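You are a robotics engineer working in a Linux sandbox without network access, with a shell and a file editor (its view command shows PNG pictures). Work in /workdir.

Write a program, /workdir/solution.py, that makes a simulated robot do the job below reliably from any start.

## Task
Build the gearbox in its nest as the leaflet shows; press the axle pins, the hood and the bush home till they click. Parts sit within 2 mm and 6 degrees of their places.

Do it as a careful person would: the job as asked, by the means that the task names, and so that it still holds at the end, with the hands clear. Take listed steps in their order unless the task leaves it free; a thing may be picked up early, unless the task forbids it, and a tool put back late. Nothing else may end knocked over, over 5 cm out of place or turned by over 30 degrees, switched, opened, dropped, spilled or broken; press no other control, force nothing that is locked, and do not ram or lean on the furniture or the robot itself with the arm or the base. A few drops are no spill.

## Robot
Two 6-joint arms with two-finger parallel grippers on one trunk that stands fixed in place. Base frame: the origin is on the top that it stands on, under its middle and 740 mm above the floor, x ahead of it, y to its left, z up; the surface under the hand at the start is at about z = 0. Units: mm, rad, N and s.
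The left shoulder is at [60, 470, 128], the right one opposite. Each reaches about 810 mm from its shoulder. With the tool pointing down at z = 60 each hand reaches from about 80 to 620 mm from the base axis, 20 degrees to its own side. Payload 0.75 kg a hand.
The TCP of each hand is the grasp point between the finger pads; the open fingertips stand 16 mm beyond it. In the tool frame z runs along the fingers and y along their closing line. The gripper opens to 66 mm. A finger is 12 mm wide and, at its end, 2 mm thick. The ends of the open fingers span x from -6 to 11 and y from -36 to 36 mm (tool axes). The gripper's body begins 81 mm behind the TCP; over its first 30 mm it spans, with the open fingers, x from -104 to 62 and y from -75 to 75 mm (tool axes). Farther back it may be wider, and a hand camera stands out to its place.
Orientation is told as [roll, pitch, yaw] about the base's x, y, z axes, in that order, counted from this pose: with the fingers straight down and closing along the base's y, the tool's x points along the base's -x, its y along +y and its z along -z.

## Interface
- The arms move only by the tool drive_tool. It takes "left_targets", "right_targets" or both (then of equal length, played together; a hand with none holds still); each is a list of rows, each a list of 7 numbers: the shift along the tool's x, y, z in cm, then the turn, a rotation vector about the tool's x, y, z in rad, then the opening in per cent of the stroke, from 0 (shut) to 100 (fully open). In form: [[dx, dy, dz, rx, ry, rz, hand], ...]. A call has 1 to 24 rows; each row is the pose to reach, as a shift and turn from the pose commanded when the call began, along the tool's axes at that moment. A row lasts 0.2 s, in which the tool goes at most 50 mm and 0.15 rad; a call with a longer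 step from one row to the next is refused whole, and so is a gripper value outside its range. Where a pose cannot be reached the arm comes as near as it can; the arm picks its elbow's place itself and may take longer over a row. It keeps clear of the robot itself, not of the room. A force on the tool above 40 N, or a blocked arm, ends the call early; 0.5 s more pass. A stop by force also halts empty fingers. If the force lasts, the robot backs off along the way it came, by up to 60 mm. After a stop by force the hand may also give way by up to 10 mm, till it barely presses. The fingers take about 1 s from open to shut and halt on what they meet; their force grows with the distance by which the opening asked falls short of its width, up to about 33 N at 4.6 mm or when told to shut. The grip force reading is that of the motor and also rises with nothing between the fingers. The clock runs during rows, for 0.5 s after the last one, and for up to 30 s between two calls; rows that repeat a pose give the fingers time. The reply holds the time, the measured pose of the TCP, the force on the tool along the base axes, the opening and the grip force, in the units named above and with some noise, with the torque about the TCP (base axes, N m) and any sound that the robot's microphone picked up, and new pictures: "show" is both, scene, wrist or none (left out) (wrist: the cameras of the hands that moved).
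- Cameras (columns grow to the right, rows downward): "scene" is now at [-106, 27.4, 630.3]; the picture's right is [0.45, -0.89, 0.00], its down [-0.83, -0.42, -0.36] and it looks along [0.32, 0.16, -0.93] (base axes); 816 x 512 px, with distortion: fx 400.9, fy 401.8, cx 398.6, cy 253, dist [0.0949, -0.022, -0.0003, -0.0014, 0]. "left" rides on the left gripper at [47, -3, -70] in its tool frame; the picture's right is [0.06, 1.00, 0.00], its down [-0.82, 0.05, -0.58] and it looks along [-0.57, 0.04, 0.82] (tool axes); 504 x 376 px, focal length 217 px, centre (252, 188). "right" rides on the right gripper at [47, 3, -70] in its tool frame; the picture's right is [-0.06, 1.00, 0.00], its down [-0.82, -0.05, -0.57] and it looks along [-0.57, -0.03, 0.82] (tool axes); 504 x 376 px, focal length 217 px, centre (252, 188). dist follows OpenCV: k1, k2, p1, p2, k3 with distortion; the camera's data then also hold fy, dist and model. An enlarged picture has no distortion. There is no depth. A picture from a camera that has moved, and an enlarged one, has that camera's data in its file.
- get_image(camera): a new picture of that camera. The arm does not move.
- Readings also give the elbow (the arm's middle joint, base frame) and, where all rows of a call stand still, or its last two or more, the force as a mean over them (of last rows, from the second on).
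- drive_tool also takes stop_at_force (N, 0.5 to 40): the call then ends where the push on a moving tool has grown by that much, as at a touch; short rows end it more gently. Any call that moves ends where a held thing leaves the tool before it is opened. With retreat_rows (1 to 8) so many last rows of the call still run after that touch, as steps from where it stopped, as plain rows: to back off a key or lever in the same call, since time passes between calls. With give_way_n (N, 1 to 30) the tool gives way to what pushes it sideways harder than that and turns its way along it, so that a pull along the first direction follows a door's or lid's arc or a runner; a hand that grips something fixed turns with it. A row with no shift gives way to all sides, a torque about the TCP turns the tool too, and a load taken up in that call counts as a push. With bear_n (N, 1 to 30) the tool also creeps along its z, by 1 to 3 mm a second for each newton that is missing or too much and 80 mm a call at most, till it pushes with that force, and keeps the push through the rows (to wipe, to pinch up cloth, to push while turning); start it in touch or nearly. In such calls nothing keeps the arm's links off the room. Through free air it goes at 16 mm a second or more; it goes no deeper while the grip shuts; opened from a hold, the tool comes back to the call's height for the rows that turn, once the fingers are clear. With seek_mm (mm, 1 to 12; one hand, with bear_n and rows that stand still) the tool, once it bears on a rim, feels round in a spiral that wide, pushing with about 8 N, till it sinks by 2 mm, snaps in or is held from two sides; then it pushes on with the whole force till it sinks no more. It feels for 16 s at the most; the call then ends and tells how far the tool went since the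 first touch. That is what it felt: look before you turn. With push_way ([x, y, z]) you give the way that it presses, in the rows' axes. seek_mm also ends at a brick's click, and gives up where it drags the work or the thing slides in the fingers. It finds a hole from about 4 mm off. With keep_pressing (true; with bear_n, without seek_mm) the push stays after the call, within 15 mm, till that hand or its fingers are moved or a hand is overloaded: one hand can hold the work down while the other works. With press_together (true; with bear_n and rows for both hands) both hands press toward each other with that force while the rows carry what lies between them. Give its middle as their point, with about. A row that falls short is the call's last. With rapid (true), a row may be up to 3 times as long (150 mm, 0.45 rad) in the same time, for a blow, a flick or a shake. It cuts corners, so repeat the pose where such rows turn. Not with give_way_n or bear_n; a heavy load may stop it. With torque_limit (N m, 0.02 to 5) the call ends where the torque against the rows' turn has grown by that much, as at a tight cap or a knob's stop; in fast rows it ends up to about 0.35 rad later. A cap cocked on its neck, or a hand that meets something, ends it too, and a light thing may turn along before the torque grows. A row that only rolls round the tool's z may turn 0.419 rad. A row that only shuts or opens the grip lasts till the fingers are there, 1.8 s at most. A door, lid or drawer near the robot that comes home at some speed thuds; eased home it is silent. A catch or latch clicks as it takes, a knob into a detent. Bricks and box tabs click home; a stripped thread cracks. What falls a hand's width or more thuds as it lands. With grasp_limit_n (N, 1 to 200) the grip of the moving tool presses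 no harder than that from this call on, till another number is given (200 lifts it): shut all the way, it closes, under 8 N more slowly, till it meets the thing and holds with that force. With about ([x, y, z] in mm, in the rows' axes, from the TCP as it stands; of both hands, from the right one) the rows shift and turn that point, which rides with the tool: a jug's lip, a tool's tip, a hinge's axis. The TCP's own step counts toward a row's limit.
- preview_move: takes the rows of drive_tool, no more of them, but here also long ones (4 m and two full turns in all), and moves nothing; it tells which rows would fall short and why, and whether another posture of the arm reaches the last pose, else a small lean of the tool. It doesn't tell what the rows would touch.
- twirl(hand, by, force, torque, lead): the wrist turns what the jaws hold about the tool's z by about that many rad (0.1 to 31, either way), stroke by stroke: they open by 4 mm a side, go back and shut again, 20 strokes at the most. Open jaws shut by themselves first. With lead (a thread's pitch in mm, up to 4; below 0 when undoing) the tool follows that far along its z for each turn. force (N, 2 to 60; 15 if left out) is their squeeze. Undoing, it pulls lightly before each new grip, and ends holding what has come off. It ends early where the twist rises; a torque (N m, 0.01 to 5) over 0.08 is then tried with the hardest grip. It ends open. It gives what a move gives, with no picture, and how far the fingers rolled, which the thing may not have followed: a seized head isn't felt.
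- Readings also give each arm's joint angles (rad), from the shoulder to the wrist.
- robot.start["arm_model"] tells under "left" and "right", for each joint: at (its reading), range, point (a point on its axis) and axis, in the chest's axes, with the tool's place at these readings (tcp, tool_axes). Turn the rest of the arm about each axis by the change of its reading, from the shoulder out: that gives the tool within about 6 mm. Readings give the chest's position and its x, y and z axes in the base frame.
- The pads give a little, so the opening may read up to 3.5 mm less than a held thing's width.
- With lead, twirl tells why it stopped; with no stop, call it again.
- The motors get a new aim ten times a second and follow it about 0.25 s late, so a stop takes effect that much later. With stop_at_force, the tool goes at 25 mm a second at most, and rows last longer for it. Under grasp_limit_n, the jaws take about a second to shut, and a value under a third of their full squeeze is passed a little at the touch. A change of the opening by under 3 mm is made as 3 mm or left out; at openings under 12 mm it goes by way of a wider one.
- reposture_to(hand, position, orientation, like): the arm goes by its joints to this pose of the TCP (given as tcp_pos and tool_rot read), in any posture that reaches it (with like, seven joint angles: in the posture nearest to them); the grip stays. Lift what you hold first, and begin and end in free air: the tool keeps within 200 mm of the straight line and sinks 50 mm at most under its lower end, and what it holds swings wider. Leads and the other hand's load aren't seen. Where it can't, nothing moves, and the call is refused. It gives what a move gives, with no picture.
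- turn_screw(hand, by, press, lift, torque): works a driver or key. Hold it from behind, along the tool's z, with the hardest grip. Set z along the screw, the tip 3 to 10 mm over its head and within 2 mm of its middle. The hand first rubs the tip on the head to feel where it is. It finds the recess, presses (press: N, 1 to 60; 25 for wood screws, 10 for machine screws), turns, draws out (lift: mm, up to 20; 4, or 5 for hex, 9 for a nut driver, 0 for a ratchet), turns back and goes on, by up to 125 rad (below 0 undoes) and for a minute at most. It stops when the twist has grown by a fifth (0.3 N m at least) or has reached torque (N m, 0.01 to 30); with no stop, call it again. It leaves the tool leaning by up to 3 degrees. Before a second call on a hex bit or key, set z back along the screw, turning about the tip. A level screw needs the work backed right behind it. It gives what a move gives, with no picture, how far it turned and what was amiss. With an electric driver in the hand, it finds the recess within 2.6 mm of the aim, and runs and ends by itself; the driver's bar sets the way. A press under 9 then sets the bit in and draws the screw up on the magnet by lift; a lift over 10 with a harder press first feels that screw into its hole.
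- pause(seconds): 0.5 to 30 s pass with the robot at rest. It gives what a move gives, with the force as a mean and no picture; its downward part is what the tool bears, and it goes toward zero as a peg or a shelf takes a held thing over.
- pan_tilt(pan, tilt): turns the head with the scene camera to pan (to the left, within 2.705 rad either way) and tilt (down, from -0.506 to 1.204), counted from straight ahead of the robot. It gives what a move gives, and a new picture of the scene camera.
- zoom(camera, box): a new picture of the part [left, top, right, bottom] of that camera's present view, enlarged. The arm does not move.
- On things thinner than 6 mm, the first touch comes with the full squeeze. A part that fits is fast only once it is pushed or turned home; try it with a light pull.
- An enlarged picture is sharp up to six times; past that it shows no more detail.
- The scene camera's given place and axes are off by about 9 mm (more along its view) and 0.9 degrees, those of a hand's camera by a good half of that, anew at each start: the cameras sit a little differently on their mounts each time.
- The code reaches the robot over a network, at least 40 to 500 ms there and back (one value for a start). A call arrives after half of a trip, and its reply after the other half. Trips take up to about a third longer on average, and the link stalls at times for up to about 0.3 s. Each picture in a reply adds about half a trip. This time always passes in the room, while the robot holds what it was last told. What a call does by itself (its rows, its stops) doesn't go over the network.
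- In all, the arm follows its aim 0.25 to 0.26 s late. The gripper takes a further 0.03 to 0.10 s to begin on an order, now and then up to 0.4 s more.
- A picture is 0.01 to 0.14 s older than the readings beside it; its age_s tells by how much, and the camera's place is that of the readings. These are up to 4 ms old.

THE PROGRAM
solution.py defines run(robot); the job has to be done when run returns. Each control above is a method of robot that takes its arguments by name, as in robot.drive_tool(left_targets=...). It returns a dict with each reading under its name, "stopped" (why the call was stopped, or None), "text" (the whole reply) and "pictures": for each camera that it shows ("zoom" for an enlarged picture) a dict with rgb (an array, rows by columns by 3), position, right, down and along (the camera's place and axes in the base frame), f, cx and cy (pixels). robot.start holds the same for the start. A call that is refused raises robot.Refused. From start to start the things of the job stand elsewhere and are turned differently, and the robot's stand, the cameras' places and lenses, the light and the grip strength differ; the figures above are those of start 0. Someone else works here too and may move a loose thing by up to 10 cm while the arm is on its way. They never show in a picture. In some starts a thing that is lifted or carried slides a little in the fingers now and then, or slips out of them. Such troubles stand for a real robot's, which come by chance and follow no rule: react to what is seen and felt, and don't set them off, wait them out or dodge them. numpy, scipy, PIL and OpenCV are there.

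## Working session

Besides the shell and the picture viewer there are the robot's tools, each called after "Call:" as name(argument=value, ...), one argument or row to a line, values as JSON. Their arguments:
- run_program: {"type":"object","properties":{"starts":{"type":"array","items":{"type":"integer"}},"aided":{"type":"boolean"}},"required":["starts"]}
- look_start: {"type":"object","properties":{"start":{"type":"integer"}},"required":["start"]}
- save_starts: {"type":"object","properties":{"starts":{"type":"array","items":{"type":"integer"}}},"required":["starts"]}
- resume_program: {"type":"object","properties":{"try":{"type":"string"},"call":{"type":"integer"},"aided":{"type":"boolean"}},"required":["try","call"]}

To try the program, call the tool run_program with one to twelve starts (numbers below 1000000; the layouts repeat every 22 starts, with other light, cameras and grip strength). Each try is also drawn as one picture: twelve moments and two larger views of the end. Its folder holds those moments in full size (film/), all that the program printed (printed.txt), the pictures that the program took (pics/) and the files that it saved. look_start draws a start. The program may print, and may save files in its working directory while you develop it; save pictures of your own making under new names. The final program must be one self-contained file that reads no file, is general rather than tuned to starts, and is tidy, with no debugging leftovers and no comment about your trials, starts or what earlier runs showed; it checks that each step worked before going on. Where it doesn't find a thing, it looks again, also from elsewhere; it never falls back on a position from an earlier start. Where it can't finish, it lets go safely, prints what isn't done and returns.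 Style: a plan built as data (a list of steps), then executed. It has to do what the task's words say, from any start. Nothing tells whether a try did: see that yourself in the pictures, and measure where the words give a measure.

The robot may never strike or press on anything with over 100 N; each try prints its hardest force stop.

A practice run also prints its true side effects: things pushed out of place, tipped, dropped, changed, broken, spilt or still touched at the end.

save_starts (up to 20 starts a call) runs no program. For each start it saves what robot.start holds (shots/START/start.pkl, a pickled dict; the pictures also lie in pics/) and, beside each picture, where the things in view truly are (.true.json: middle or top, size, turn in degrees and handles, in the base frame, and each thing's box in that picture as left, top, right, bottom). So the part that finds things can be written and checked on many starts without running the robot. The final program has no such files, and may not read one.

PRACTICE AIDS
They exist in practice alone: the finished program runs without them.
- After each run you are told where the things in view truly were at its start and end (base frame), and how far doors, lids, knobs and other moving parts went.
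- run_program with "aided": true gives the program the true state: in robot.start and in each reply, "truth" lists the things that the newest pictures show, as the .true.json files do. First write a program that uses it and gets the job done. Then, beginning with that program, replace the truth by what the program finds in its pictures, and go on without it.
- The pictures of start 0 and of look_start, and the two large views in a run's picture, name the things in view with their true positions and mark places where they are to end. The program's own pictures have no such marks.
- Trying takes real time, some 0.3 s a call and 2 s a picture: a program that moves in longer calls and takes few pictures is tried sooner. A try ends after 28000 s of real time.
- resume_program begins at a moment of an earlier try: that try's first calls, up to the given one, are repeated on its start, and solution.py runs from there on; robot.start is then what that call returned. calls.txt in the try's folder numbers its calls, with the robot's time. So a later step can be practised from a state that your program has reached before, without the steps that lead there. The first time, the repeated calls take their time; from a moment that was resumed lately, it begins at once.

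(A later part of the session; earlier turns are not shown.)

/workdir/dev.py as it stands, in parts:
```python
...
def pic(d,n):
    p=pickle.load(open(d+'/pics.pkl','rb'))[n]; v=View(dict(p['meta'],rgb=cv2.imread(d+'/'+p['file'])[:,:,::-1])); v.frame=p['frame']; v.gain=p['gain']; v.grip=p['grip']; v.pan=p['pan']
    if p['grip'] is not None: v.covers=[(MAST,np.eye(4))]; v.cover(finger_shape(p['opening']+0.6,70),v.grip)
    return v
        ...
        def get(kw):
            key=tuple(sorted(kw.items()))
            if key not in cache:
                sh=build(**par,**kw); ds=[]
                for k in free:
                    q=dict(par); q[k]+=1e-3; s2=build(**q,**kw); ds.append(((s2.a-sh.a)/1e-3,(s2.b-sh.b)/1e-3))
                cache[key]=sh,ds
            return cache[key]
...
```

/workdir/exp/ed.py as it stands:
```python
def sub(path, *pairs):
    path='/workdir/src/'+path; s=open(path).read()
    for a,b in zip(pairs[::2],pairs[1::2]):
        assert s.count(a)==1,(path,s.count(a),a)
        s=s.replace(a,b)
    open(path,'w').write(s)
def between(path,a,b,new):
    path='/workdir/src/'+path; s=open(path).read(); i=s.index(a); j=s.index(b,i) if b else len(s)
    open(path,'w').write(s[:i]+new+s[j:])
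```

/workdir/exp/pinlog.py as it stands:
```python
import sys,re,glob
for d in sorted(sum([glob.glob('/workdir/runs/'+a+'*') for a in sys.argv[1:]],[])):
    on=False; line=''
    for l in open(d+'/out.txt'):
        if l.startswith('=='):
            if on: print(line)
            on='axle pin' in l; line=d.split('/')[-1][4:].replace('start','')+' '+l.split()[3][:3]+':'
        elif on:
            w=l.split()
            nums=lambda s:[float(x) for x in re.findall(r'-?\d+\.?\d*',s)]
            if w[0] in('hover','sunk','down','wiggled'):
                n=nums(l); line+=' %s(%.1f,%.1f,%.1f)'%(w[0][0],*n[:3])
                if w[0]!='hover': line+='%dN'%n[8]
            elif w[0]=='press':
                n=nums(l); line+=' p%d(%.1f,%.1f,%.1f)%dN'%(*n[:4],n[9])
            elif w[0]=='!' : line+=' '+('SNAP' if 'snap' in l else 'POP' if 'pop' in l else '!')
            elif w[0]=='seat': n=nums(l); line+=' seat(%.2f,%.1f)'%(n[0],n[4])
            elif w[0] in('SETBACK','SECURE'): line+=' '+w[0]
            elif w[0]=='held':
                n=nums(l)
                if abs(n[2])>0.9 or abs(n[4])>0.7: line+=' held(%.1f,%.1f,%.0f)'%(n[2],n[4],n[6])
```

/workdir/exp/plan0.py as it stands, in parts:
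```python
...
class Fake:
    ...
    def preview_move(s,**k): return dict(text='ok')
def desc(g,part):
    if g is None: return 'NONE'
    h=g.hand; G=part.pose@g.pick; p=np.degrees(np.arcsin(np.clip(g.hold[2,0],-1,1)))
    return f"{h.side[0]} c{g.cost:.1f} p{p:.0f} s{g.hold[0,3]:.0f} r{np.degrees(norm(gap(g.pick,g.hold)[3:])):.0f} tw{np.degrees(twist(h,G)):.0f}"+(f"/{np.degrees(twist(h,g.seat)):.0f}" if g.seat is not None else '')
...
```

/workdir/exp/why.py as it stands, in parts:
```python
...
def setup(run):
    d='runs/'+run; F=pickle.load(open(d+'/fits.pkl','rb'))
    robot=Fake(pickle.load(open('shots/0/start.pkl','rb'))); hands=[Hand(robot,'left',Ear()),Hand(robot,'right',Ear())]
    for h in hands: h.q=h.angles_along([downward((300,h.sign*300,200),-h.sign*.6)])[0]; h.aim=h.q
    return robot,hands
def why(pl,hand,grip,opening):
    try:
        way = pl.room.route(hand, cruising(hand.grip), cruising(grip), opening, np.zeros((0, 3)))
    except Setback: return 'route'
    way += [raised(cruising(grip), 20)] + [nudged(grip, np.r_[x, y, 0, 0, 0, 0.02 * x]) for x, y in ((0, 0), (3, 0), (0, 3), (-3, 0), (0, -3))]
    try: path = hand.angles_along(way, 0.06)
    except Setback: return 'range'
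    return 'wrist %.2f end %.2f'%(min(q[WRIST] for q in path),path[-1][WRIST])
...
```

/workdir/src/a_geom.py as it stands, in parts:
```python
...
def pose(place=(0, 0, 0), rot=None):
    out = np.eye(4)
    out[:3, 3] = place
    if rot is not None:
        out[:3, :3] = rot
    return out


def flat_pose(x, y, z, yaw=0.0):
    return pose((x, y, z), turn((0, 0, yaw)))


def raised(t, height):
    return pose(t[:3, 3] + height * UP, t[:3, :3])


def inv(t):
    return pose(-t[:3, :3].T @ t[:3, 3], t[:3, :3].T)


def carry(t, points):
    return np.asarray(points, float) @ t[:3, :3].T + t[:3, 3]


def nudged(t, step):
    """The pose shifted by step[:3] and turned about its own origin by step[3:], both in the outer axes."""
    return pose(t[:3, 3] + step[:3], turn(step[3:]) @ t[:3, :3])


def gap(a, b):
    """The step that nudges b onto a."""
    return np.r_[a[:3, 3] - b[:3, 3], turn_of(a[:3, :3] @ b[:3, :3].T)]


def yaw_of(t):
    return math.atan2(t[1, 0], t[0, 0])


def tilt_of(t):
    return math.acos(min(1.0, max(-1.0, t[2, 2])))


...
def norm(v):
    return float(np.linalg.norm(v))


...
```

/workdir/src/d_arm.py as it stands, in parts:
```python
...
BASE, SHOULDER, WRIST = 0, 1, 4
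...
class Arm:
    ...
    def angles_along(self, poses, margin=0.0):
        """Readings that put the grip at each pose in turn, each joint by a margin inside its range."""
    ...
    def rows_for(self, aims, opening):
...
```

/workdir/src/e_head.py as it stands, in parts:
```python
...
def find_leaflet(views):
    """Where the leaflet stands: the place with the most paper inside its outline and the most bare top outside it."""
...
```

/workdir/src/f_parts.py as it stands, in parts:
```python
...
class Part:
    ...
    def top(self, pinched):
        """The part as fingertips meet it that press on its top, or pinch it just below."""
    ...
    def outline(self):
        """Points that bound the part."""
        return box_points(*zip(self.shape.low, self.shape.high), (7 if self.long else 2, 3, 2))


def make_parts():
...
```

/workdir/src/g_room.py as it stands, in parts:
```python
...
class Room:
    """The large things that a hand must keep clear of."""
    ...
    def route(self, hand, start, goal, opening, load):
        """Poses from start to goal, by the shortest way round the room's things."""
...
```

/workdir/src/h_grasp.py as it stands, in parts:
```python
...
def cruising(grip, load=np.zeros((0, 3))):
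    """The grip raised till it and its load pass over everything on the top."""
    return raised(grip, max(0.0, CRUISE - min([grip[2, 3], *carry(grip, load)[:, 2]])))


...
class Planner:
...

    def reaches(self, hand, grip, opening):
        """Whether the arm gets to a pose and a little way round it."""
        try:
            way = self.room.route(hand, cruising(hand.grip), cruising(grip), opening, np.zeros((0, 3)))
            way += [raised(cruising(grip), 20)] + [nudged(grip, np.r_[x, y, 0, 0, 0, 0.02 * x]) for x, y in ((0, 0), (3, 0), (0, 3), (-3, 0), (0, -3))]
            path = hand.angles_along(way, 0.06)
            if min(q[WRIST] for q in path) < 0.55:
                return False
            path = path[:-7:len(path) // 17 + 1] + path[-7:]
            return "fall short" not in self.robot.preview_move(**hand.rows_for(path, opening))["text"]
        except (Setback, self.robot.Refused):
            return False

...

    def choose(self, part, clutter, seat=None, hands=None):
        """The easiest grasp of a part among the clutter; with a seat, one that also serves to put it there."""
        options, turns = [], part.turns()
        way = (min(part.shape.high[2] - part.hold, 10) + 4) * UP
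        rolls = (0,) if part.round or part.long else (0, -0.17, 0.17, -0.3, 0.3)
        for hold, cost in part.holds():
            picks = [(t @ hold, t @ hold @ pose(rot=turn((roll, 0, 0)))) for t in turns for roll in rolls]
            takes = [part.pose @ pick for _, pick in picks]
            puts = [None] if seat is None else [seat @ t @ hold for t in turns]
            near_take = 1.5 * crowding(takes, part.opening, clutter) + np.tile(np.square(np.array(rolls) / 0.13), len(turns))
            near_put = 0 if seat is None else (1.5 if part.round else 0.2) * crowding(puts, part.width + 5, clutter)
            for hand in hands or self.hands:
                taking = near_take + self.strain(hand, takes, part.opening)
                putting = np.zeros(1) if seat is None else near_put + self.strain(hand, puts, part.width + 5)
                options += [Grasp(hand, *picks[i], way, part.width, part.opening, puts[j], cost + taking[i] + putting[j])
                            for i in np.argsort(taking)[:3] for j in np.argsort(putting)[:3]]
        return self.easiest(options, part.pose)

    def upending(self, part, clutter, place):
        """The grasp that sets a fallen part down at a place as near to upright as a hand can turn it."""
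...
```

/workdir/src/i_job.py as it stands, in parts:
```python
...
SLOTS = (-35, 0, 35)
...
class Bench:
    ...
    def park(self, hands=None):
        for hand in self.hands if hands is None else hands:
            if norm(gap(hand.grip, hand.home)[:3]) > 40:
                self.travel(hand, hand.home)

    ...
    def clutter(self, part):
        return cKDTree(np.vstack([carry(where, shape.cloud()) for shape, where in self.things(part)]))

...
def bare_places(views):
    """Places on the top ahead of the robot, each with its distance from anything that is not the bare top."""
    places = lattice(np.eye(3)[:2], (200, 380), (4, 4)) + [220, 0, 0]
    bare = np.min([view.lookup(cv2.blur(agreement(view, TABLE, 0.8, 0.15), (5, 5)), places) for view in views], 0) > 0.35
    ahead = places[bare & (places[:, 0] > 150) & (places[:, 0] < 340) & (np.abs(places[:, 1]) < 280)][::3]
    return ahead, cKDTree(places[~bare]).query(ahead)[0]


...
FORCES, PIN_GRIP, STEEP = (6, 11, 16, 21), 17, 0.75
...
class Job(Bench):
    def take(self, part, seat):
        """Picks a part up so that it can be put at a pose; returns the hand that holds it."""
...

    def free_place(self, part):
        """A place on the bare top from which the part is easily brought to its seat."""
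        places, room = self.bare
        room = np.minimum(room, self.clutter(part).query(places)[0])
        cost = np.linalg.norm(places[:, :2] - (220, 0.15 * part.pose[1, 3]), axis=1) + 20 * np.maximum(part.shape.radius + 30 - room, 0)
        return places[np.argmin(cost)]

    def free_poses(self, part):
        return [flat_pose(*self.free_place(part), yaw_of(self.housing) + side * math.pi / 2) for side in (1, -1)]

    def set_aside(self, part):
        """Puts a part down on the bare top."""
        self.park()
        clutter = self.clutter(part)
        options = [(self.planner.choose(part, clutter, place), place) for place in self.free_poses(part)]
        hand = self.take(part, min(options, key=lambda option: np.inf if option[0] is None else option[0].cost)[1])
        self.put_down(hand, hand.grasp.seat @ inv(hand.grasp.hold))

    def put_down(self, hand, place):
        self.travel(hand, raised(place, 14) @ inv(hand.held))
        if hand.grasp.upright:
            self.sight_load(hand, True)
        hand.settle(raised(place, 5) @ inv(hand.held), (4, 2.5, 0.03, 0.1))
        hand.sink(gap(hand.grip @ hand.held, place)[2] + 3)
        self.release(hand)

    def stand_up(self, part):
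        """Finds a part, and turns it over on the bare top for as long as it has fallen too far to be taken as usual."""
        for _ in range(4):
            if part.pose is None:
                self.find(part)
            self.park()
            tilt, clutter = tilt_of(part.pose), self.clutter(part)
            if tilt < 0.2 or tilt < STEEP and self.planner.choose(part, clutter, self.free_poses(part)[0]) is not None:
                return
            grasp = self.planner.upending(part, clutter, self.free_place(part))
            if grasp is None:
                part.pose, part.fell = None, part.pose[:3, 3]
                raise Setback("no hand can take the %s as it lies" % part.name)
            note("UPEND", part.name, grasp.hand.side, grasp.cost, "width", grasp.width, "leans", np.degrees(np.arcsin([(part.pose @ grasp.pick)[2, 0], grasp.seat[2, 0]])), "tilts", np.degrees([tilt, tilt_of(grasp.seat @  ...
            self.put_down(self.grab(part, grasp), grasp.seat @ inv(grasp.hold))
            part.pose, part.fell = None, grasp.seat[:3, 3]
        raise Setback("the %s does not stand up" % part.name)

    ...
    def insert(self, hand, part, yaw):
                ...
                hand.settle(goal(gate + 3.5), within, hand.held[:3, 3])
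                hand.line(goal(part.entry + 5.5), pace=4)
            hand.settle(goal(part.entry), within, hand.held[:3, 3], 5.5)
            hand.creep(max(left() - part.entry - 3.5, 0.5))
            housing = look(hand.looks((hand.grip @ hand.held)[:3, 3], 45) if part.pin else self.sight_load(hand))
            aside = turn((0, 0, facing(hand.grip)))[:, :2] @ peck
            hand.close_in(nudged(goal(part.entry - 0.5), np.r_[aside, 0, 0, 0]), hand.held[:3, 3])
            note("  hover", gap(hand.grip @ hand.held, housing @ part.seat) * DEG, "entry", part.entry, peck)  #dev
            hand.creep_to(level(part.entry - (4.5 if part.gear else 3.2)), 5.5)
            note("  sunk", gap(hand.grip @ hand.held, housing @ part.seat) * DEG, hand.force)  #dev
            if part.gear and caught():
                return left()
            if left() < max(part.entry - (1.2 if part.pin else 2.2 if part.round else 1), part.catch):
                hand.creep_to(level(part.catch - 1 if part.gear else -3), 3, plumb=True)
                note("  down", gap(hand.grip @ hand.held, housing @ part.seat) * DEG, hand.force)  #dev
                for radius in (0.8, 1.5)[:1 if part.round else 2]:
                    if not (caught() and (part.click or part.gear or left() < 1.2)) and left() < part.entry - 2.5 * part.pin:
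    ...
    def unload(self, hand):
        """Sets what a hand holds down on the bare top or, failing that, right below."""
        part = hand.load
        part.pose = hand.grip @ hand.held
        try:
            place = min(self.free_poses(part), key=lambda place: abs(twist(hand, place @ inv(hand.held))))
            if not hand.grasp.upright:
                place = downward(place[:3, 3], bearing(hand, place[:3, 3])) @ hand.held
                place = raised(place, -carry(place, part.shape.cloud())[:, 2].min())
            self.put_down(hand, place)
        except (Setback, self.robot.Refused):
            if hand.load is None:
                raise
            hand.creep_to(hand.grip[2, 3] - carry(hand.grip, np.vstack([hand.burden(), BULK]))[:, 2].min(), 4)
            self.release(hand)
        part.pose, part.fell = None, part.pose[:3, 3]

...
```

```bash
cd /workdir && grep -v "settle\|creep" runs/039_start123/out.txt | awk '/== set the housing/,/== end/' | cut -c1-170 | head -14; grep -v "settle\|creep" runs/028_start101/out.txt 2>/dev/null| awk '/== set the housing/,/== press the first/' | cut -c1-170 | grep "plan\|ASIDE"; ls -d runs/*_start{101,57,35,13,79} 2>/dev/null; cat > /tmp/q.py <<'EOF'
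from why import *
L=pickle.load(open('runs/039_start123/log.pkl','rb'))
P=[(i,l) for i,l in enumerate(L) if l['call']=='preview_move']
import re
for i,l in P[-42:]: print(i,list(l['args'])[0][0],re.sub(r'\(row \d+','(',l['r']['text'])[:130])
EOF
./r /tmp/q.py | cut -c1-150 | awk 'NR<=42' | awk '{k=$2 $3; if(k!=p) print; p=k}'
```

```text
== set the housing into the nest call 141 clock 197.9
ASIDE housing None 0.02
SETBACK no hand can take the housing as it lies
ASIDE housing None 0.02
SETBACK no hand can take the housing as it lies
ASIDE housing None 0.02
SETBACK no hand can take the housing as it lies
ASIDE housing None 0.02
SETBACK no hand can take the housing as it lies
ASIDE housing None 0.02
SETBACK no hand can take the housing as it lies
ASIDE housing None 0.02
SETBACK no hand can take the housing as it lies
ASIDE housing None 0.02
runs/027_start101
296 l left hand would fall short: row 13, 14, 15, 16, 17 (: the arm would meet the robot's body; short by 52.0 mm and 0.0 rad; another p
310 r every row is in reach
311 l left hand would fall short: row 11, 13, 14, 15, 16, 17 (: the arm would meet the robot's body; short by 5.0 mm and 0.0 rad; anothe
```

```bash
cd /workdir && grep -v "settle\|creep" runs/027_start101/out.txt | awk '/== set the housing/,/== press the first/' | cut -c1-170 | grep "plan\|ASIDE\|sight"; cat > /tmp/q.py <<'EOF'
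from why import *
run='039_start123'; robot,hands=setup(run); d='runs/'+run
views=[pic(d,k) for k,p in enumerate(pickle.load(open(d+'/pics.pkl','rb'))) if p.get('pan') is not None][:2]
job=Job.__new__(Job); job.hands=hands; job.room=Room(); job.room.leaflet=find_leaflet(views).pose; job.parts=make_parts(); job.planner=pl=Planner(robot,hands,job.room)
job.nest=flat_pose(130,20,0,np.pi/2); job.housing=raised(job.nest,8); job.rack=None; job.slots=list(SLOTS); job.bare=bare_places(views)
for n,x in {'housing':(6,-151,4.6,-87),'output gear':(257,12,0,0),'motor':(324,-145,0,-177),'driver board':(247,-56,0,-122),'bush':(239,-146,0,0)}.items(): job.parts[n].pose=flat_pose(*x[:3],math.radians(x[3]))
p=job.parts['housing']
def easiest(options,where,most=30):
    for g in sorted((o for o in options if np.isfinite(o.cost)),key=lambda o:o.cost)[:8]:
        print('  ',desc(g,p),why(pl,g.hand,where@g.pick,g.opening),why(pl,g.hand,g.seat,g.opening))
    print(collections.Counter((o.hand.side,np.isfinite(o.cost)) for o in options))
pl.easiest=easiest
for place in job.free_poses(p):
    print(place[:3,3],np.degrees(yaw_of(place))); pl.choose(p,job.clutter(p),place)
EOF
./r /tmp/q.py
```

```text
ASIDE housing None 0.02
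  plan right 7.02 pitch 12.03 shift [0. 0.] twist [ -6.62 -65.38]
  sight housing [0.48 0.48 0.48] 0.61 0.48 [   6.48 -151.73    3.55] 0.06 [ 0.31 -1.01  2.25 -2.27  1.33 -0.41] pic 43
  plan right 6.91 pitch 12.03 shift [0. 0.] twist [ -6.96 -65.38]
  plan left 0.35 pitch 0.0 shift [0. 0.] twist [60.76 -8.92]
  sight housing [0.49 0.49 0.49] 0.6 0.47 [296.24  53.47  -0.07] 0.56 [ 1.23 -0.33 -1.25  0.37 -0.84  0.01] pic 49
  plan left 0.34 pitch 0.0 shift [0. 0.] twist [60.66 -8.92]
[336. 104.   0.] 180.0
   l c8.1 p-24 s0 r0 tw8/-127 wrist 0.83 end 0.86 wrist 1.21 end 1.48
   l c9.4 p-24 s7 r0 tw8/-126 wrist 0.86 end 0.88 wrist 1.21 end 1.47
   l c10.1 p-24 s-7 r0 tw8/-128 wrist 0.81 end 0.83 wrist 1.22 end 1.50
   l c12.3 p-12 s-7 r0 tw8/-128 wrist 1.22 end 1.25 wrist 1.25 end 1.28
   l c12.6 p-12 s-25 r0 tw8/-129 wrist 1.14 end 1.17 wrist 1.26 end 1.32
   l c13.6 p-12 s0 r0 tw8/-127 wrist 1.26 end 1.30 wrist 1.25 end 1.27
   l c15.3 p-24 s25 r0 tw8/-124 wrist 0.93 end 0.96 wrist 1.20 end 1.43
   l c15.9 p-12 s7 r0 tw8/-126 range wrist 1.24 end 1.26
Counter({('right', np.False_): 91, ('left', np.False_): 85, ('left', np.True_): 13, ('right', np.True_): 7})
[336. 104.   0.] 0.0
   l c6.4 p-24 s0 r0 tw8/53 wrist 0.83 end 0.86 wrist 0.77 end 0.81
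   l c7.9 p-24 s7 r0 tw8/52 wrist 0.86 end 0.88 wrist 0.77 end 0.81
   l c8.1 p-24 s-7 r0 tw8/54 wrist 0.81 end 0.83 wrist 0.77 end 0.81
   l c10.8 p-12 s-7 r0 tw8/54 wrist 1.22 end 1.25 wrist 0.88 end 0.91
   l c11.1 p-12 s-25 r0 tw8/56 wrist 1.14 end 1.17 wrist 0.88 end 0.90
   l c12.1 p-12 s0 r0 tw8/53 wrist 1.26 end 1.30 wrist 0.89 end 0.91
   l c13.9 p-24 s25 r0 tw8/51 wrist 0.93 end 0.96 wrist 0.77 end 0.81
   l c14.4 p-12 s7 r0 tw8/52 range wrist 0.89 end 0.92
Counter({('right', np.False_): 98, ('left', np.False_): 85, ('left', np.True_): 13})
```

```bash
cd /workdir && cat > /tmp/p.py <<'EOF'
from ed import *
between('h_grasp.py','    def reaches(self','    def choose(self','''    def effort(self, hand, grip, opening):
        """A cost for the way to a pose and a little round it: infinite out of reach, high with a nearly straight wrist."""
        try:
            way = self.room.route(hand, cruising(hand.grip), cruising(grip), opening, np.zeros((0, 3)))
            way += [raised(cruising(grip), 20)] + [nudged(grip, np.r_[x, y, 0, 0, 0, 0.02 * x]) for x, y in ((0, 0), (3, 0), (0, 3), (-3, 0), (0, -3))]
            path = hand.angles_along(way, 0.06)
            bend, rows = min(q[WRIST] for q in path), hand.rows_for(path[:-7:len(path) // 17 + 1] + path[-7:], opening)
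            if bend > 0.15 and "fall short" not in self.robot.preview_move(**rows)["text"]:
                return np.interp(bend, (0.15, 0.3, 0.6), (40, 10, 0))
        except (Setback, self.robot.Refused):
            pass
        return np.inf

    def easiest(self, options, where, most=60):
        """The grasp of least cost that the arm reaches, on a thing in this pose."""
        best, least, efforts = None, np.inf, {}
        for grasp in options:
            grasp.cost += 6 * sum(norm(gap(where @ grasp.pick, missed) / [10, 10, 10, 0.15, 0.15, 0.15]) < 1 for missed in self.misses)
        for grasp in sorted(options, key=lambda option: option.cost)[:most]:
            for grip in [where @ grasp.pick] + [grasp.seat] * (grasp.seat is not None):
                key = (grasp.hand.side, grip.round(2).tobytes())
                if grasp.cost < least and key not in efforts:
                    efforts[key] = self.effort(grasp.hand, grip, grasp.opening)
                grasp.cost += efforts.get(key, 0)
            if grasp.cost < least:
                best, least = grasp, grasp.cost
        return best

''')
between('i_job.py','    def free_place(self','    def put_down(self','''    def free_poses(self, part):
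        """Poses on the bare top from which a part is easily brought to its seat: two ahead, and two at each side."""
        (places, taken), yaw = self.bare, yaw_of(self.housing) + math.pi / 2
        others = cKDTree(np.vstack([taken, self.clutter(part).data])[:, :2])
        room = others.query((places[:, None] + carry(flat_pose(0, 0, 0, yaw), part.outline()))[..., :2])[0].min(1)
        wanted = np.array([(220, 30), (220, 150), (220, -100)]) * (1, np.sign(part.pose[1, 3]))
        costs = np.linalg.norm(places[:, :2] - wanted[:, None], axis=2) + 20 * np.maximum(30 - room, 0)
        return [flat_pose(*places[k], yaw + flip) for k in costs.argmin(1) for flip in (0, math.pi)]

    def set_aside(self, part):
        """Puts a part down on the bare top."""
        self.park()
        clutter, places = self.clutter(part), self.free_poses(part)
        grasps = [self.planner.choose(part, clutter, place) for place in places]
        hand = self.take(part, places[np.argmin([np.inf if grasp is None else grasp.cost + 3 * (k // 2) for k, grasp in enumerate(grasps)])])
        self.put_down(hand, hand.grasp.seat @ inv(hand.grasp.hold))

''')
sub('i_job.py','''            tilt, clutter = tilt_of(part.pose), self.clutter(part)
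            if tilt < 0.2 or tilt < STEEP and self.planner.choose(part, clutter, self.free_poses(part)[0]) is not None:
                return
            grasp = self.planner.upending(part, clutter, self.free_place(part))
''','''            tilt, clutter, place = tilt_of(part.pose), self.clutter(part), self.free_poses(part)[0]
            if tilt < 0.2 or tilt < STEEP and self.planner.choose(part, clutter, place) is not None:
                return
            grasp = self.planner.upending(part, clutter, place[:3, 3])
''','''min(self.free_poses(part), key=lambda place: abs(twist''','''min(self.free_poses(part)[:2], key=lambda place: abs(twist''',
'''    """Places on the top ahead of the robot, each with its distance from anything that is not the bare top."""''','''    """Places ahead of the robot where the top is bare, and those round them where it is not."""''',
'''    ahead = places[bare & (places[:, 0] > 150) & (places[:, 0] < 340) & (np.abs(places[:, 1]) < 280)][::3]
    return ahead, cKDTree(places[~bare]).query(ahead)[0]
''','''    return places[bare & (places[:, 0] > 150) & (places[:, 0] < 340) & (np.abs(places[:, 1]) < 280)][::3], places[~bare]
''')
EOF
./r /tmp/p.py; grep -n "reaches\|free_place\b" src/*.py exp/drop.py exp/flip.py; ./build exp/devlog.py; sed -i 's/^pl.easiest=easiest//; s/pl.choose(p,job.clutter(p),place)/print(desc(pl.choose(p,job.clutter(p),place,hands[1:]),p))/' /tmp/q.py; ./r /tmp/q.py; (./r exp/plan0.py 0 1 2 3 4 5 6 7 8 9 10 > /tmp/a.txt &  ./r exp/plan0.py 11 12 13 14 15 16 17 18 19 20 21 > /tmp/b.txt; wait); cat /tmp/a.txt /tmp/b.txt | cut -c1-260
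```

```text
src/b_fit.py:173:def lattice(axes, reaches, steps):
src/b_fit.py:175:    ticks = [np.arange(-round(r / s), round(r / s) + 1) * s for r, s in zip(reaches, steps)]
src/h_grasp.py:102:        """The grasp of least cost that the arm reaches, on a thing in this pose."""
exp/flip.py:18:        job.grab(part,g); place=job.free_place(part); part.flipped=1
[312.  92.   0.] 180.0
r c25.5 p-24 s0 r0 tw-7/-66
[312.  92.   0.] -1.4033418597069752e-14
NONE
[ 308. -236.    0.] 180.0
r c0.2 p0 s0 r0 tw-7/-43
[ 308. -236.    0.] -1.4033418597069752e-14
r c2.2 p0 s0 r0 tw-7/137
[312.  92.   0.] 180.0
r c25.5 p-24 s0 r0 tw-7/-66
[312.  92.   0.] -1.4033418597069752e-14
NONE
0 4 housin r c7.2 p-12 s-42 r0 tw88/3 | motor r c5.6 p0 s0 r0 tw-158/4 | white  l c6.3 p0 s0 r0 tw2/14 | hood l c7.6 p0 s-42 r0 tw-34/-2
1 4 motor r c9.4 p24 s0 r0 tw-38/10 | hood NONE ALT l c0.0 p0 s0 r0 tw2
2 3 housin r c6.6 p0 s7 r0 tw-82/2 | motor r c11.2 p12 s0 r0 tw-14/3 | driver r c6.9 p-24 s0 r0 tw46/91 | bush l c7.7 p0 s0 r0 tw66/-3
3 4 
4 4 
5 4 output r c8.0 p-24 s0 r0 tw-37/23
6 3 housin r c7.8 p0 s7 r0 tw-127/2 | motor NONE ALT r c16.7 p36 s0 r10 tw-58 | driver r c7.3 p-24 s0 r0 tw84/91
7 4 housin r c7.6 p-12 s-42 r0 tw-108/3 | motor NONE ALT r c10.1 p-24 s0 r10 tw-6 | white  l c6.3 p0 s0 r0 tw4/14 | hood l c9.2 p0 s-42 r0 tw126/-2
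8 3 housin r c10.5 p-12 s-42 r0 tw115/9 | hood NONE ALT l c0.0 p0 s0 r0 tw5
9 4 motor r c20.2 p24 s0 r10 tw-33/10 ALT r c15.5 p24 s0 r10 tw-33
10 4 driver l c13.6 p0 s0 r0 tw-66/84 ALT l c12.9 p0 s0 r0 tw-66
11 3 
12 4 motor r c5.8 p0 s0 r0 tw164/10 | driver l c12.0 p0 s0 r0 tw57/-6 ALT l c11.6 p0 s0 r0 tw57 | output l c12.3 p-12 s0 r0 tw2/5 ALT l c12.0 p-12 s0 r0 tw2
13 4 housin NONE ALT r c0.0 p0 s0 r0 tw-7
14 4 housin r c14.0 p0 s-42 r0 tw165/3 ALT r c0.0 p0 s0 r0 tw-17 | white  l c6.3 p0 s0 r0 tw3/14 | hood r c6.9 p-12 s-42 r0 tw121/3
15 3 
16 3 
17 3 
18 3 
19 4 
20 3 
21 3 housin r c8.4 p-12 s-42 r0 tw-132/3 | white  l c6.3 p0 s0 r0 tw-7/14 | hood l c9.6 p0 s-42 r0 tw5/-2
```

```bash
cd /workdir && W=170 ./f 039_start118 | grep -B5 -A5 "SETBACK"; W=170 ./f 039_start124 | grep -B3 -A6 "SETBACK"; W=170 ./f 039_start125 | grep -B3 -A4 "SETBACK"; grep -c "SECURE" runs/039*/out.txt | grep -v ":0"; grep -h "wiggled" runs/039*/out.txt | wc -l
```

```text
  seat 0.8 593 [ 0.16  0.21  0.44 -0.2   0.    0.23] pic 147
== put the red gear on its pin call 499 clock 695.2
  sight red gear [0.37 0.32 0.32] 0.79 0.48 [252.79 179.45  10.47] 0.23 [-0.09  0.58 -1.84 -0.64 -1.78 24.25] pic 148
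  again 0.78 [-0.16  0.14 -0.06 -0.04  0.03 -0.07] pic 151
  shut 20.9 13.0 [ 0.19 -0.51  0.57 -0.41 -0.09 -0.01]
SETBACK the fingers missed the red gear
      bands [(0, 0.74), (0, 0.75), (27, 0.36), (154, 0.34), (180, 0.67), (180, 0.65)]
  inspect red gear [248.45 179.59  12.  ] 0.75 [251.24 178.05  14.89] tilt 0.39 pic 153
  sight red gear [0.39 0.37 0.34] 0.8 0.59 [251.27 178.43  10.06] 0.17 [ 0.03  0.41  0.06  0.22 -0.02 12.02] pic 154
  again 0.79 [-0.58 -0.7   0.59 -0.04  0.25 -0.13] pic 157
  shut 10.4 13.0 [ 0.86  0.33  0.05 -0.03 -0.2  -0.02]
--
ASIDE hood None 0.01
  sight hood [0.68 0.68 0.68] 0.87 0.64 [-111.55  211.91    0.49] 0.61 [ 1.15 -3.09 -1.4  -1.9  -1.53 -0.14] pic 174
  again 0.81 [-0.29  0.38  0.46  0.    0.14 -0.04] pic 177
  shut 56.9 58.0 [ 0.11  0.39  0.42  0.08 -0.1   0.1 ]
   ! 629 drive_tool stopped in row 10 (left hand): the held thing left the tool; the commanded pose is now the measured one None []
SETBACK the hood slipped out of the fingers
  sight hood [0.81 0.81 0.81] 0.94 0.81 [-64.56 200.59   0.05] 0.87 [ 0.1   1.51 -2.24 -1.68 -0.35 -0.27] pic 196
  again 0.87 [-0.27  0.22  0.28  0.03 -0.08 -0.06] pic 199
  shut 56.9 58.0 [ 0.59  0.18  0.7  -0.05 -0.12  0.23]
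  held 0.82 739 [-1.23  0.5   8.65 -1.13 -4.88  0.02] pic 201
  held 0.72 700 [-0.21  0.14  0.09 -0.41 -0.48  0.09] pic 203
== set the driver board on its studs call 406 clock 514.4
  sight driver board [0.66 0.65 0.65] 0.82 0.67 [ 253.15 -369.23   -1.8 ] 0.33 [-4.68 -2.89 -1.92 -0.55  0.84 -0.2 ] pic 122
  again 0.11 [ 6.57  5.81  0.53 -0.4   0.44  1.55] pic 125
SETBACK the driver board has moved
      bands [(1, 0.65), (1, 0.64), (84, 0.25), (104, 0.24), (104, 0.24), (179, 0.14)]
  inspect driver board [ 297.6 -347.    12. ] 0.65 [ 303.72 -347.95    3.96] tilt 0.64 pic 127
  sight driver board [0.61 0.6  0.6 ] 0.85 0.7 [ 303.43 -348.04   -1.34] 0.25 [-0.22 -0.06  1.05  0.11 -0.39 -0.1 ] pic 128
  again 0.79 [ 0.07 -0.06 -0.12 -0.16  0.15  0.13] pic 131
  shut 10.8 12.1 [-0.51 -0.62 -0.12 -0.37 -0.07  0.05]
  held 0.71 435 [ 0.09 -0.19 -0.44 -0.22 -0.01 -0.06] pic 133
== lay the motor into its pocket call 291 clock 458.0
  sight motor [0.53 0.53 0.52] 0.8 0.62 [ 313.11 -131.06    0.39] 0.39 [-1.04  0.33  0.58 -0.27  0.16 -0.36] pic 106
  again 0.05 [10.77 -0.23  0.05  0.54 -0.15  0.32] pic 109
SETBACK the motor has moved
      bands [(2, 0.11), (69, 0.08), (69, 0.05), (92, 0.02), (173, 0.1), (173, 0.1)]
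  inspect motor [282.37 -94.16  12.  ] 0.11 [276.61 -87.62   6.46] tilt 2.16 pic 111
      bands [(1, 0.36), (1, 0.36), (95, 0.17), (104, 0.14), (178, 0.29), (178, 0.3)]
  inspect motor [279.21 -87.29  12.  ] 0.36 [276.53 -88.33   7.84] tilt 1.0 pic 133
runs/039_start124/out.txt:2
17
```

```bash
cd /workdir && grep -h "==\|snap\|pop\|SECURE" runs/039_start124/out.txt | cut -c1-70 | sed -n 5,40p; for s in 118 119 120 121 125 126 127; do echo $s $(grep -o "snap\|pop" runs/039_start$s/out.txt); done; python3 exp/pinlog.py 039 | cut -c1-220 | grep -v "SNAP p6([^)]*)[0-9]*N$\|SNAP d([^)]*)[0-9]*N$"
```

```text
== press the first axle pin home call 182 clock 271.9
   ! 252 drive_tool None snap []
== press the second axle pin home call 256 clock 344.5
   ! 305 drive_tool None snap []
== press the third axle pin home call 310 clock 404.8
   ! 356 drive_tool None snap []
== lay the motor into its pocket call 360 clock 462.2
== set the driver board on its studs call 406 clock 514.4
== put the white gear on its pin call 504 clock 613.1
   ! 542 drive_tool None pop []
SECURE pin 1 7.0
SECURE pin 1 0
   ! 595 drive_tool None snap []
== put the yellow gear on its pin call 598 clock 734.8
== put the red gear on its pin call 643 clock 783.8
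== put the output gear on its shaft call 684 clock 830.9
== press the hood home call 726 clock 879.4
   ! 770 drive_tool None snap []
== press the bush home call 774 clock 944.4
   ! 817 drive_tool None snap []
== take the hands away call 821 clock 999.4
== end call 822 cpu 143.35
118 snap snap snap snap snap
119 snap snap snap snap snap
120 snap snap snap snap snap
121 snap snap snap pop snap snap snap
125 snap snap snap snap snap
126 snap snap snap snap snap
127 snap snap snap pop snap snap snap
117 thi: h(0.7,-1.0,15.4) s(0.3,-0.2,10.5)3N d(0.3,-0.2,5.1)9N p6(0.1,1.3,4.1)12N SNAP p11(0.3,1.5,0.2)19N
121 thi: h(-0.1,-0.0,14.0) s(-0.2,0.7,10.6)0N d(-0.2,0.3,4.5)7N p6(0.1,-0.4,3.7)14N SNAP p11(-0.1,-0.0,-0.8)17N
124 thi: h(-0.1,-0.5,14.7) s(-0.6,0.0,10.2)1N d(-0.5,0.1,9.8)4N w(-0.6,-1.1,6.0)7N p6(0.9,0.0,4.0)13N SNAP p11(0.7,0.1,-0.6)20N
125 thi: h(-0.1,-0.5,14.8) s(-0.1,0.0,10.5)2N d(-0.3,0.1,4.8)9N p6(0.3,-0.1,3.8)12N SNAP p11(-0.1,0.8,-0.5)17N
127 thi: h(-0.3,0.6,12.5) s(-0.1,0.3,10.3)2N d(0.0,-0.0,5.0)9N p6(0.0,-0.9,4.6)13N SNAP p11(-0.4,0.3,-0.6)19N
```

```bash
cd /workdir && for s in 121 127 124; do echo "# $s"; grep -v "settle\|creep\|other" runs/039_start$s/out.txt | grep -B5 -A7 " pop " | cut -c1-130; done; grep -c pop runs/036*/out.txt
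```

```text
# 121
  held 0.86 517 [  0.25   0.04  -0.28   0.17   0.23 -14.02] pic 125
  asm 0.57 854 [ 0.09  0.77 -0.27 -0.31  0.35 -0.27]
  held 0.85 517 [ 0.01 -0.01 -0.08  0.16 -0.22  0.09] pic 127
  asm 0.57 877 [ 0.31  0.59 -0.28 -0.3   0.36 -0.25]
  hover [ 0.01 -0.19 20.6  -0.13  0.24  0.27] entry 19.95 (0, 0)
   ! 401 drive_tool None pop []
  sunk [ 0.05  1.43 14.88  0.48  0.38  0.27] [-1.3  8.6  0.6]
   ! 403 drive_tool None snap []
  asm 0.53 1000 [ 0.42  0.21  0.   -0.23  0.26 -0.26]
  seat 0.86 574 [-0.05  0.28  0.52 -0.31  0.07 12.4 ] pic 129
== put the yellow gear on its pin call 407 clock 501.2
  plan left 0.01 pitch 0.0 shift [0. 0.] twist [-5.27 -8.55]
  sight yellow gear [0.49 0.48 0.44] 0.86 0.63 [244.6  331.57  10.69] 0.23 [-2.34  0.62  0.88 -0.78  0.64  0.72] pic 130
# 127
  held 0.79 508 [-0.09  0.    0.    0.15 -0.04  0.11] pic 131
  asm 0.44 797 [-0.48  0.5   0.05 -0.05 -0.16 -0.14]
  held 0.8 508 [ 0.01 -0.   -0.01  0.11 -0.04 -0.04] pic 133
  asm 0.41 803 [-0.62  0.35  0.1   0.04 -0.16 -0.14]
  hover [ 0.17 -0.12 21.53  0.06 -0.01  0.22] entry 19.95 (0, 0)
   ! 415 drive_tool None pop []
  sunk [-0.3   2.23 13.77  1.24  0.14  0.22] [-1.4 10.4  1. ]
   ! 417 drive_tool None snap []
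  asm 0.45 1000 [-0.57  0.46  0.25 -0.14 -0.14 -0.41]
  seat 0.82 574 [-0.05  0.32  0.58 -0.28  0.42 -0.41] pic 135
== put the yellow gear on its pin call 421 clock 660.1
  plan left 0.01 pitch 0.0 shift [0. 0.] twist [-2.16 -8.47]
  sight yellow gear [0.47 0.47 0.45] 0.79 0.61 [174.48 320.96  12.07] 0.09 [ 0.18 -0.62  0.93 -0.09 -1.06  0.28] pic 136
# 124
  held 0.79 478 [ 0.13  0.05  0.02  0.28  0.08 -0.39] pic 145
  asm 0.51 683 [-0.84 -0.49 -0.93  0.01 -0.34 -0.25]
  held 0.79 477 [ 0.01 -0.   -0.07  0.04 -0.13 -0.04] pic 147
  asm 0.55 711 [-0.75 -0.38 -0.17 -0.05 -0.24 -0.22]
  hover [ 0.03 -0.15 18.69  0.31 -0.15  0.37] entry 19.95 (0, 0)
   ! 542 drive_tool None pop []
  sunk [-0.08  1.78 14.47  1.01 -0.13  0.35] [-0.1 12.3 -0.4]
  asm 0.54 939 [-0.65 -0.3  -0.81  0.06 -0.23 -0.1 ]
  seat 0.8 582 [-0.1   0.43  0.72 -0.3   0.29 14.2 ] pic 149
SECURE pin 1 7.0
  asm 0.58 889 [-0.11 -0.45 -0.52 -0.06 -0.41 -0.3 ]
  press 6 [ 0.43  0.1  -3.17  0.8   0.36  0.02] [-0.1 -4.6 15.4]
SECURE pin 1 0
runs/036_start110/out.txt:1
runs/036_start111/out.txt:0
runs/036_start113/out.txt:1
runs/036_start114/out.txt:0
runs/036_start115/out.txt:0
runs/036_start116/out.txt:0
runs/036_start122/out.txt:0
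runs/036_start129/out.txt:1
```

```bash
cd /workdir && for r in 036_start110 036_start111 036_start113 036_start114 036_start115 036_start129 039_start118 039_start119 039_start120 039_start121 039_start124 039_start125 039_start126 039_start127; do awk '/== put the white/,/== put the yellow/' runs/$r/out.txt | awk '/  hover/,/  sunk/' | sed 's/ entry.*//; s/   ! [0-9]* drive_tool None//; s/ \[\]//' | awk '{if($1=="creep") printf " c%s>%s", $2,$3; else if($1=="hover"||$1=="sunk"){gsub(/[\[\]]/," "); printf " %s(%s %s %s)",$1,$2,$3,$4} else printf " %s",$1}'; echo; done
```

```text
 hover(0.17 0.36 16.16) c0.71>0.19 c0.53>0.29 sunk(0.2 0.5 15.68)
 hover(-0.12 -0.2 21.6) c3.5>1.38 c3.5>2.56 c2.2>3.76 sunk(-0.54 1.22 13.89)
 hover(-0.07 -0.15 19.55) c3.5>1.52 pop c2.58>3.26 sunk(-0.25 1.71 14.76)
 hover(0.18 -0.65 22.02) c3.5>3.94 c2.63>0.79 c1.84>0.82 c1.02>3.42 sunk(-0.34 1.91 13.08)
 hover(-0.02 -0.28 22.12) c3.5>4.92 c1.75>0.21 c1.54>0.68 c0.87>2.31 sunk(-0.22 1.86 14.01)
 hover(0.2 0.35 21.07) c3.5>2.38 pop c3.24>2.48 c0.76>0.81 sunk(0.28 0.89 15.4)
 hover(0.18 -0.33 22.13) c3.5>3.09 c3.5>2.16 c1.42>2.97 sunk(0.23 1.55 13.9)
 hover(0.05 -0.15 21.38) c3.5>3.51 c2.41>1.08 c1.33>0.63 c0.7>0.4 sunk(0.03 -0.2 15.75)
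 hover(-0.42 -0.65 21.72) c3.5>1.6 c3.5>4.64 sunk(-0.55 0.21 15.49)
 hover(0.01 -0.19 20.6) c3.5>3.33 c1.83>0.61 pop c1.21>1.79 sunk(0.05 1.43 14.88)
 hover(0.03 -0.15 18.69) pop c3.24>2.72 c0.53>1.51 sunk(-0.08 1.78 14.47)
 hover(0.08 0.89 21.13) c3.5>0.5 c3.5>5.19 sunk(0.21 0.14 15.43)
 hover(0.12 -0.82 21.8) c3.5>0.3 c3.5>3.91 c2.14>3.72 sunk(-0.1 1.48 13.87)
 hover(0.17 -0.12 21.53) c3.5>0.4 c3.5>4.53 c1.15>0.2 c0.95>0.1 pop c0.85>2.54 sunk(-0.3 2.23 13.77)
```

```bash
cd /workdir && cat > /tmp/p.py <<'EOF'
from ed import *
sub('i_job.py','''(4.5 if part.gear else 3.2)), 5.5)''','''(4.5 if part.gear else 3.2)), 5.5, plumb=part.gear)''')
EOF
./r /tmp/p.py; ./build exp/devlog.py
```

```text
(no output)
```

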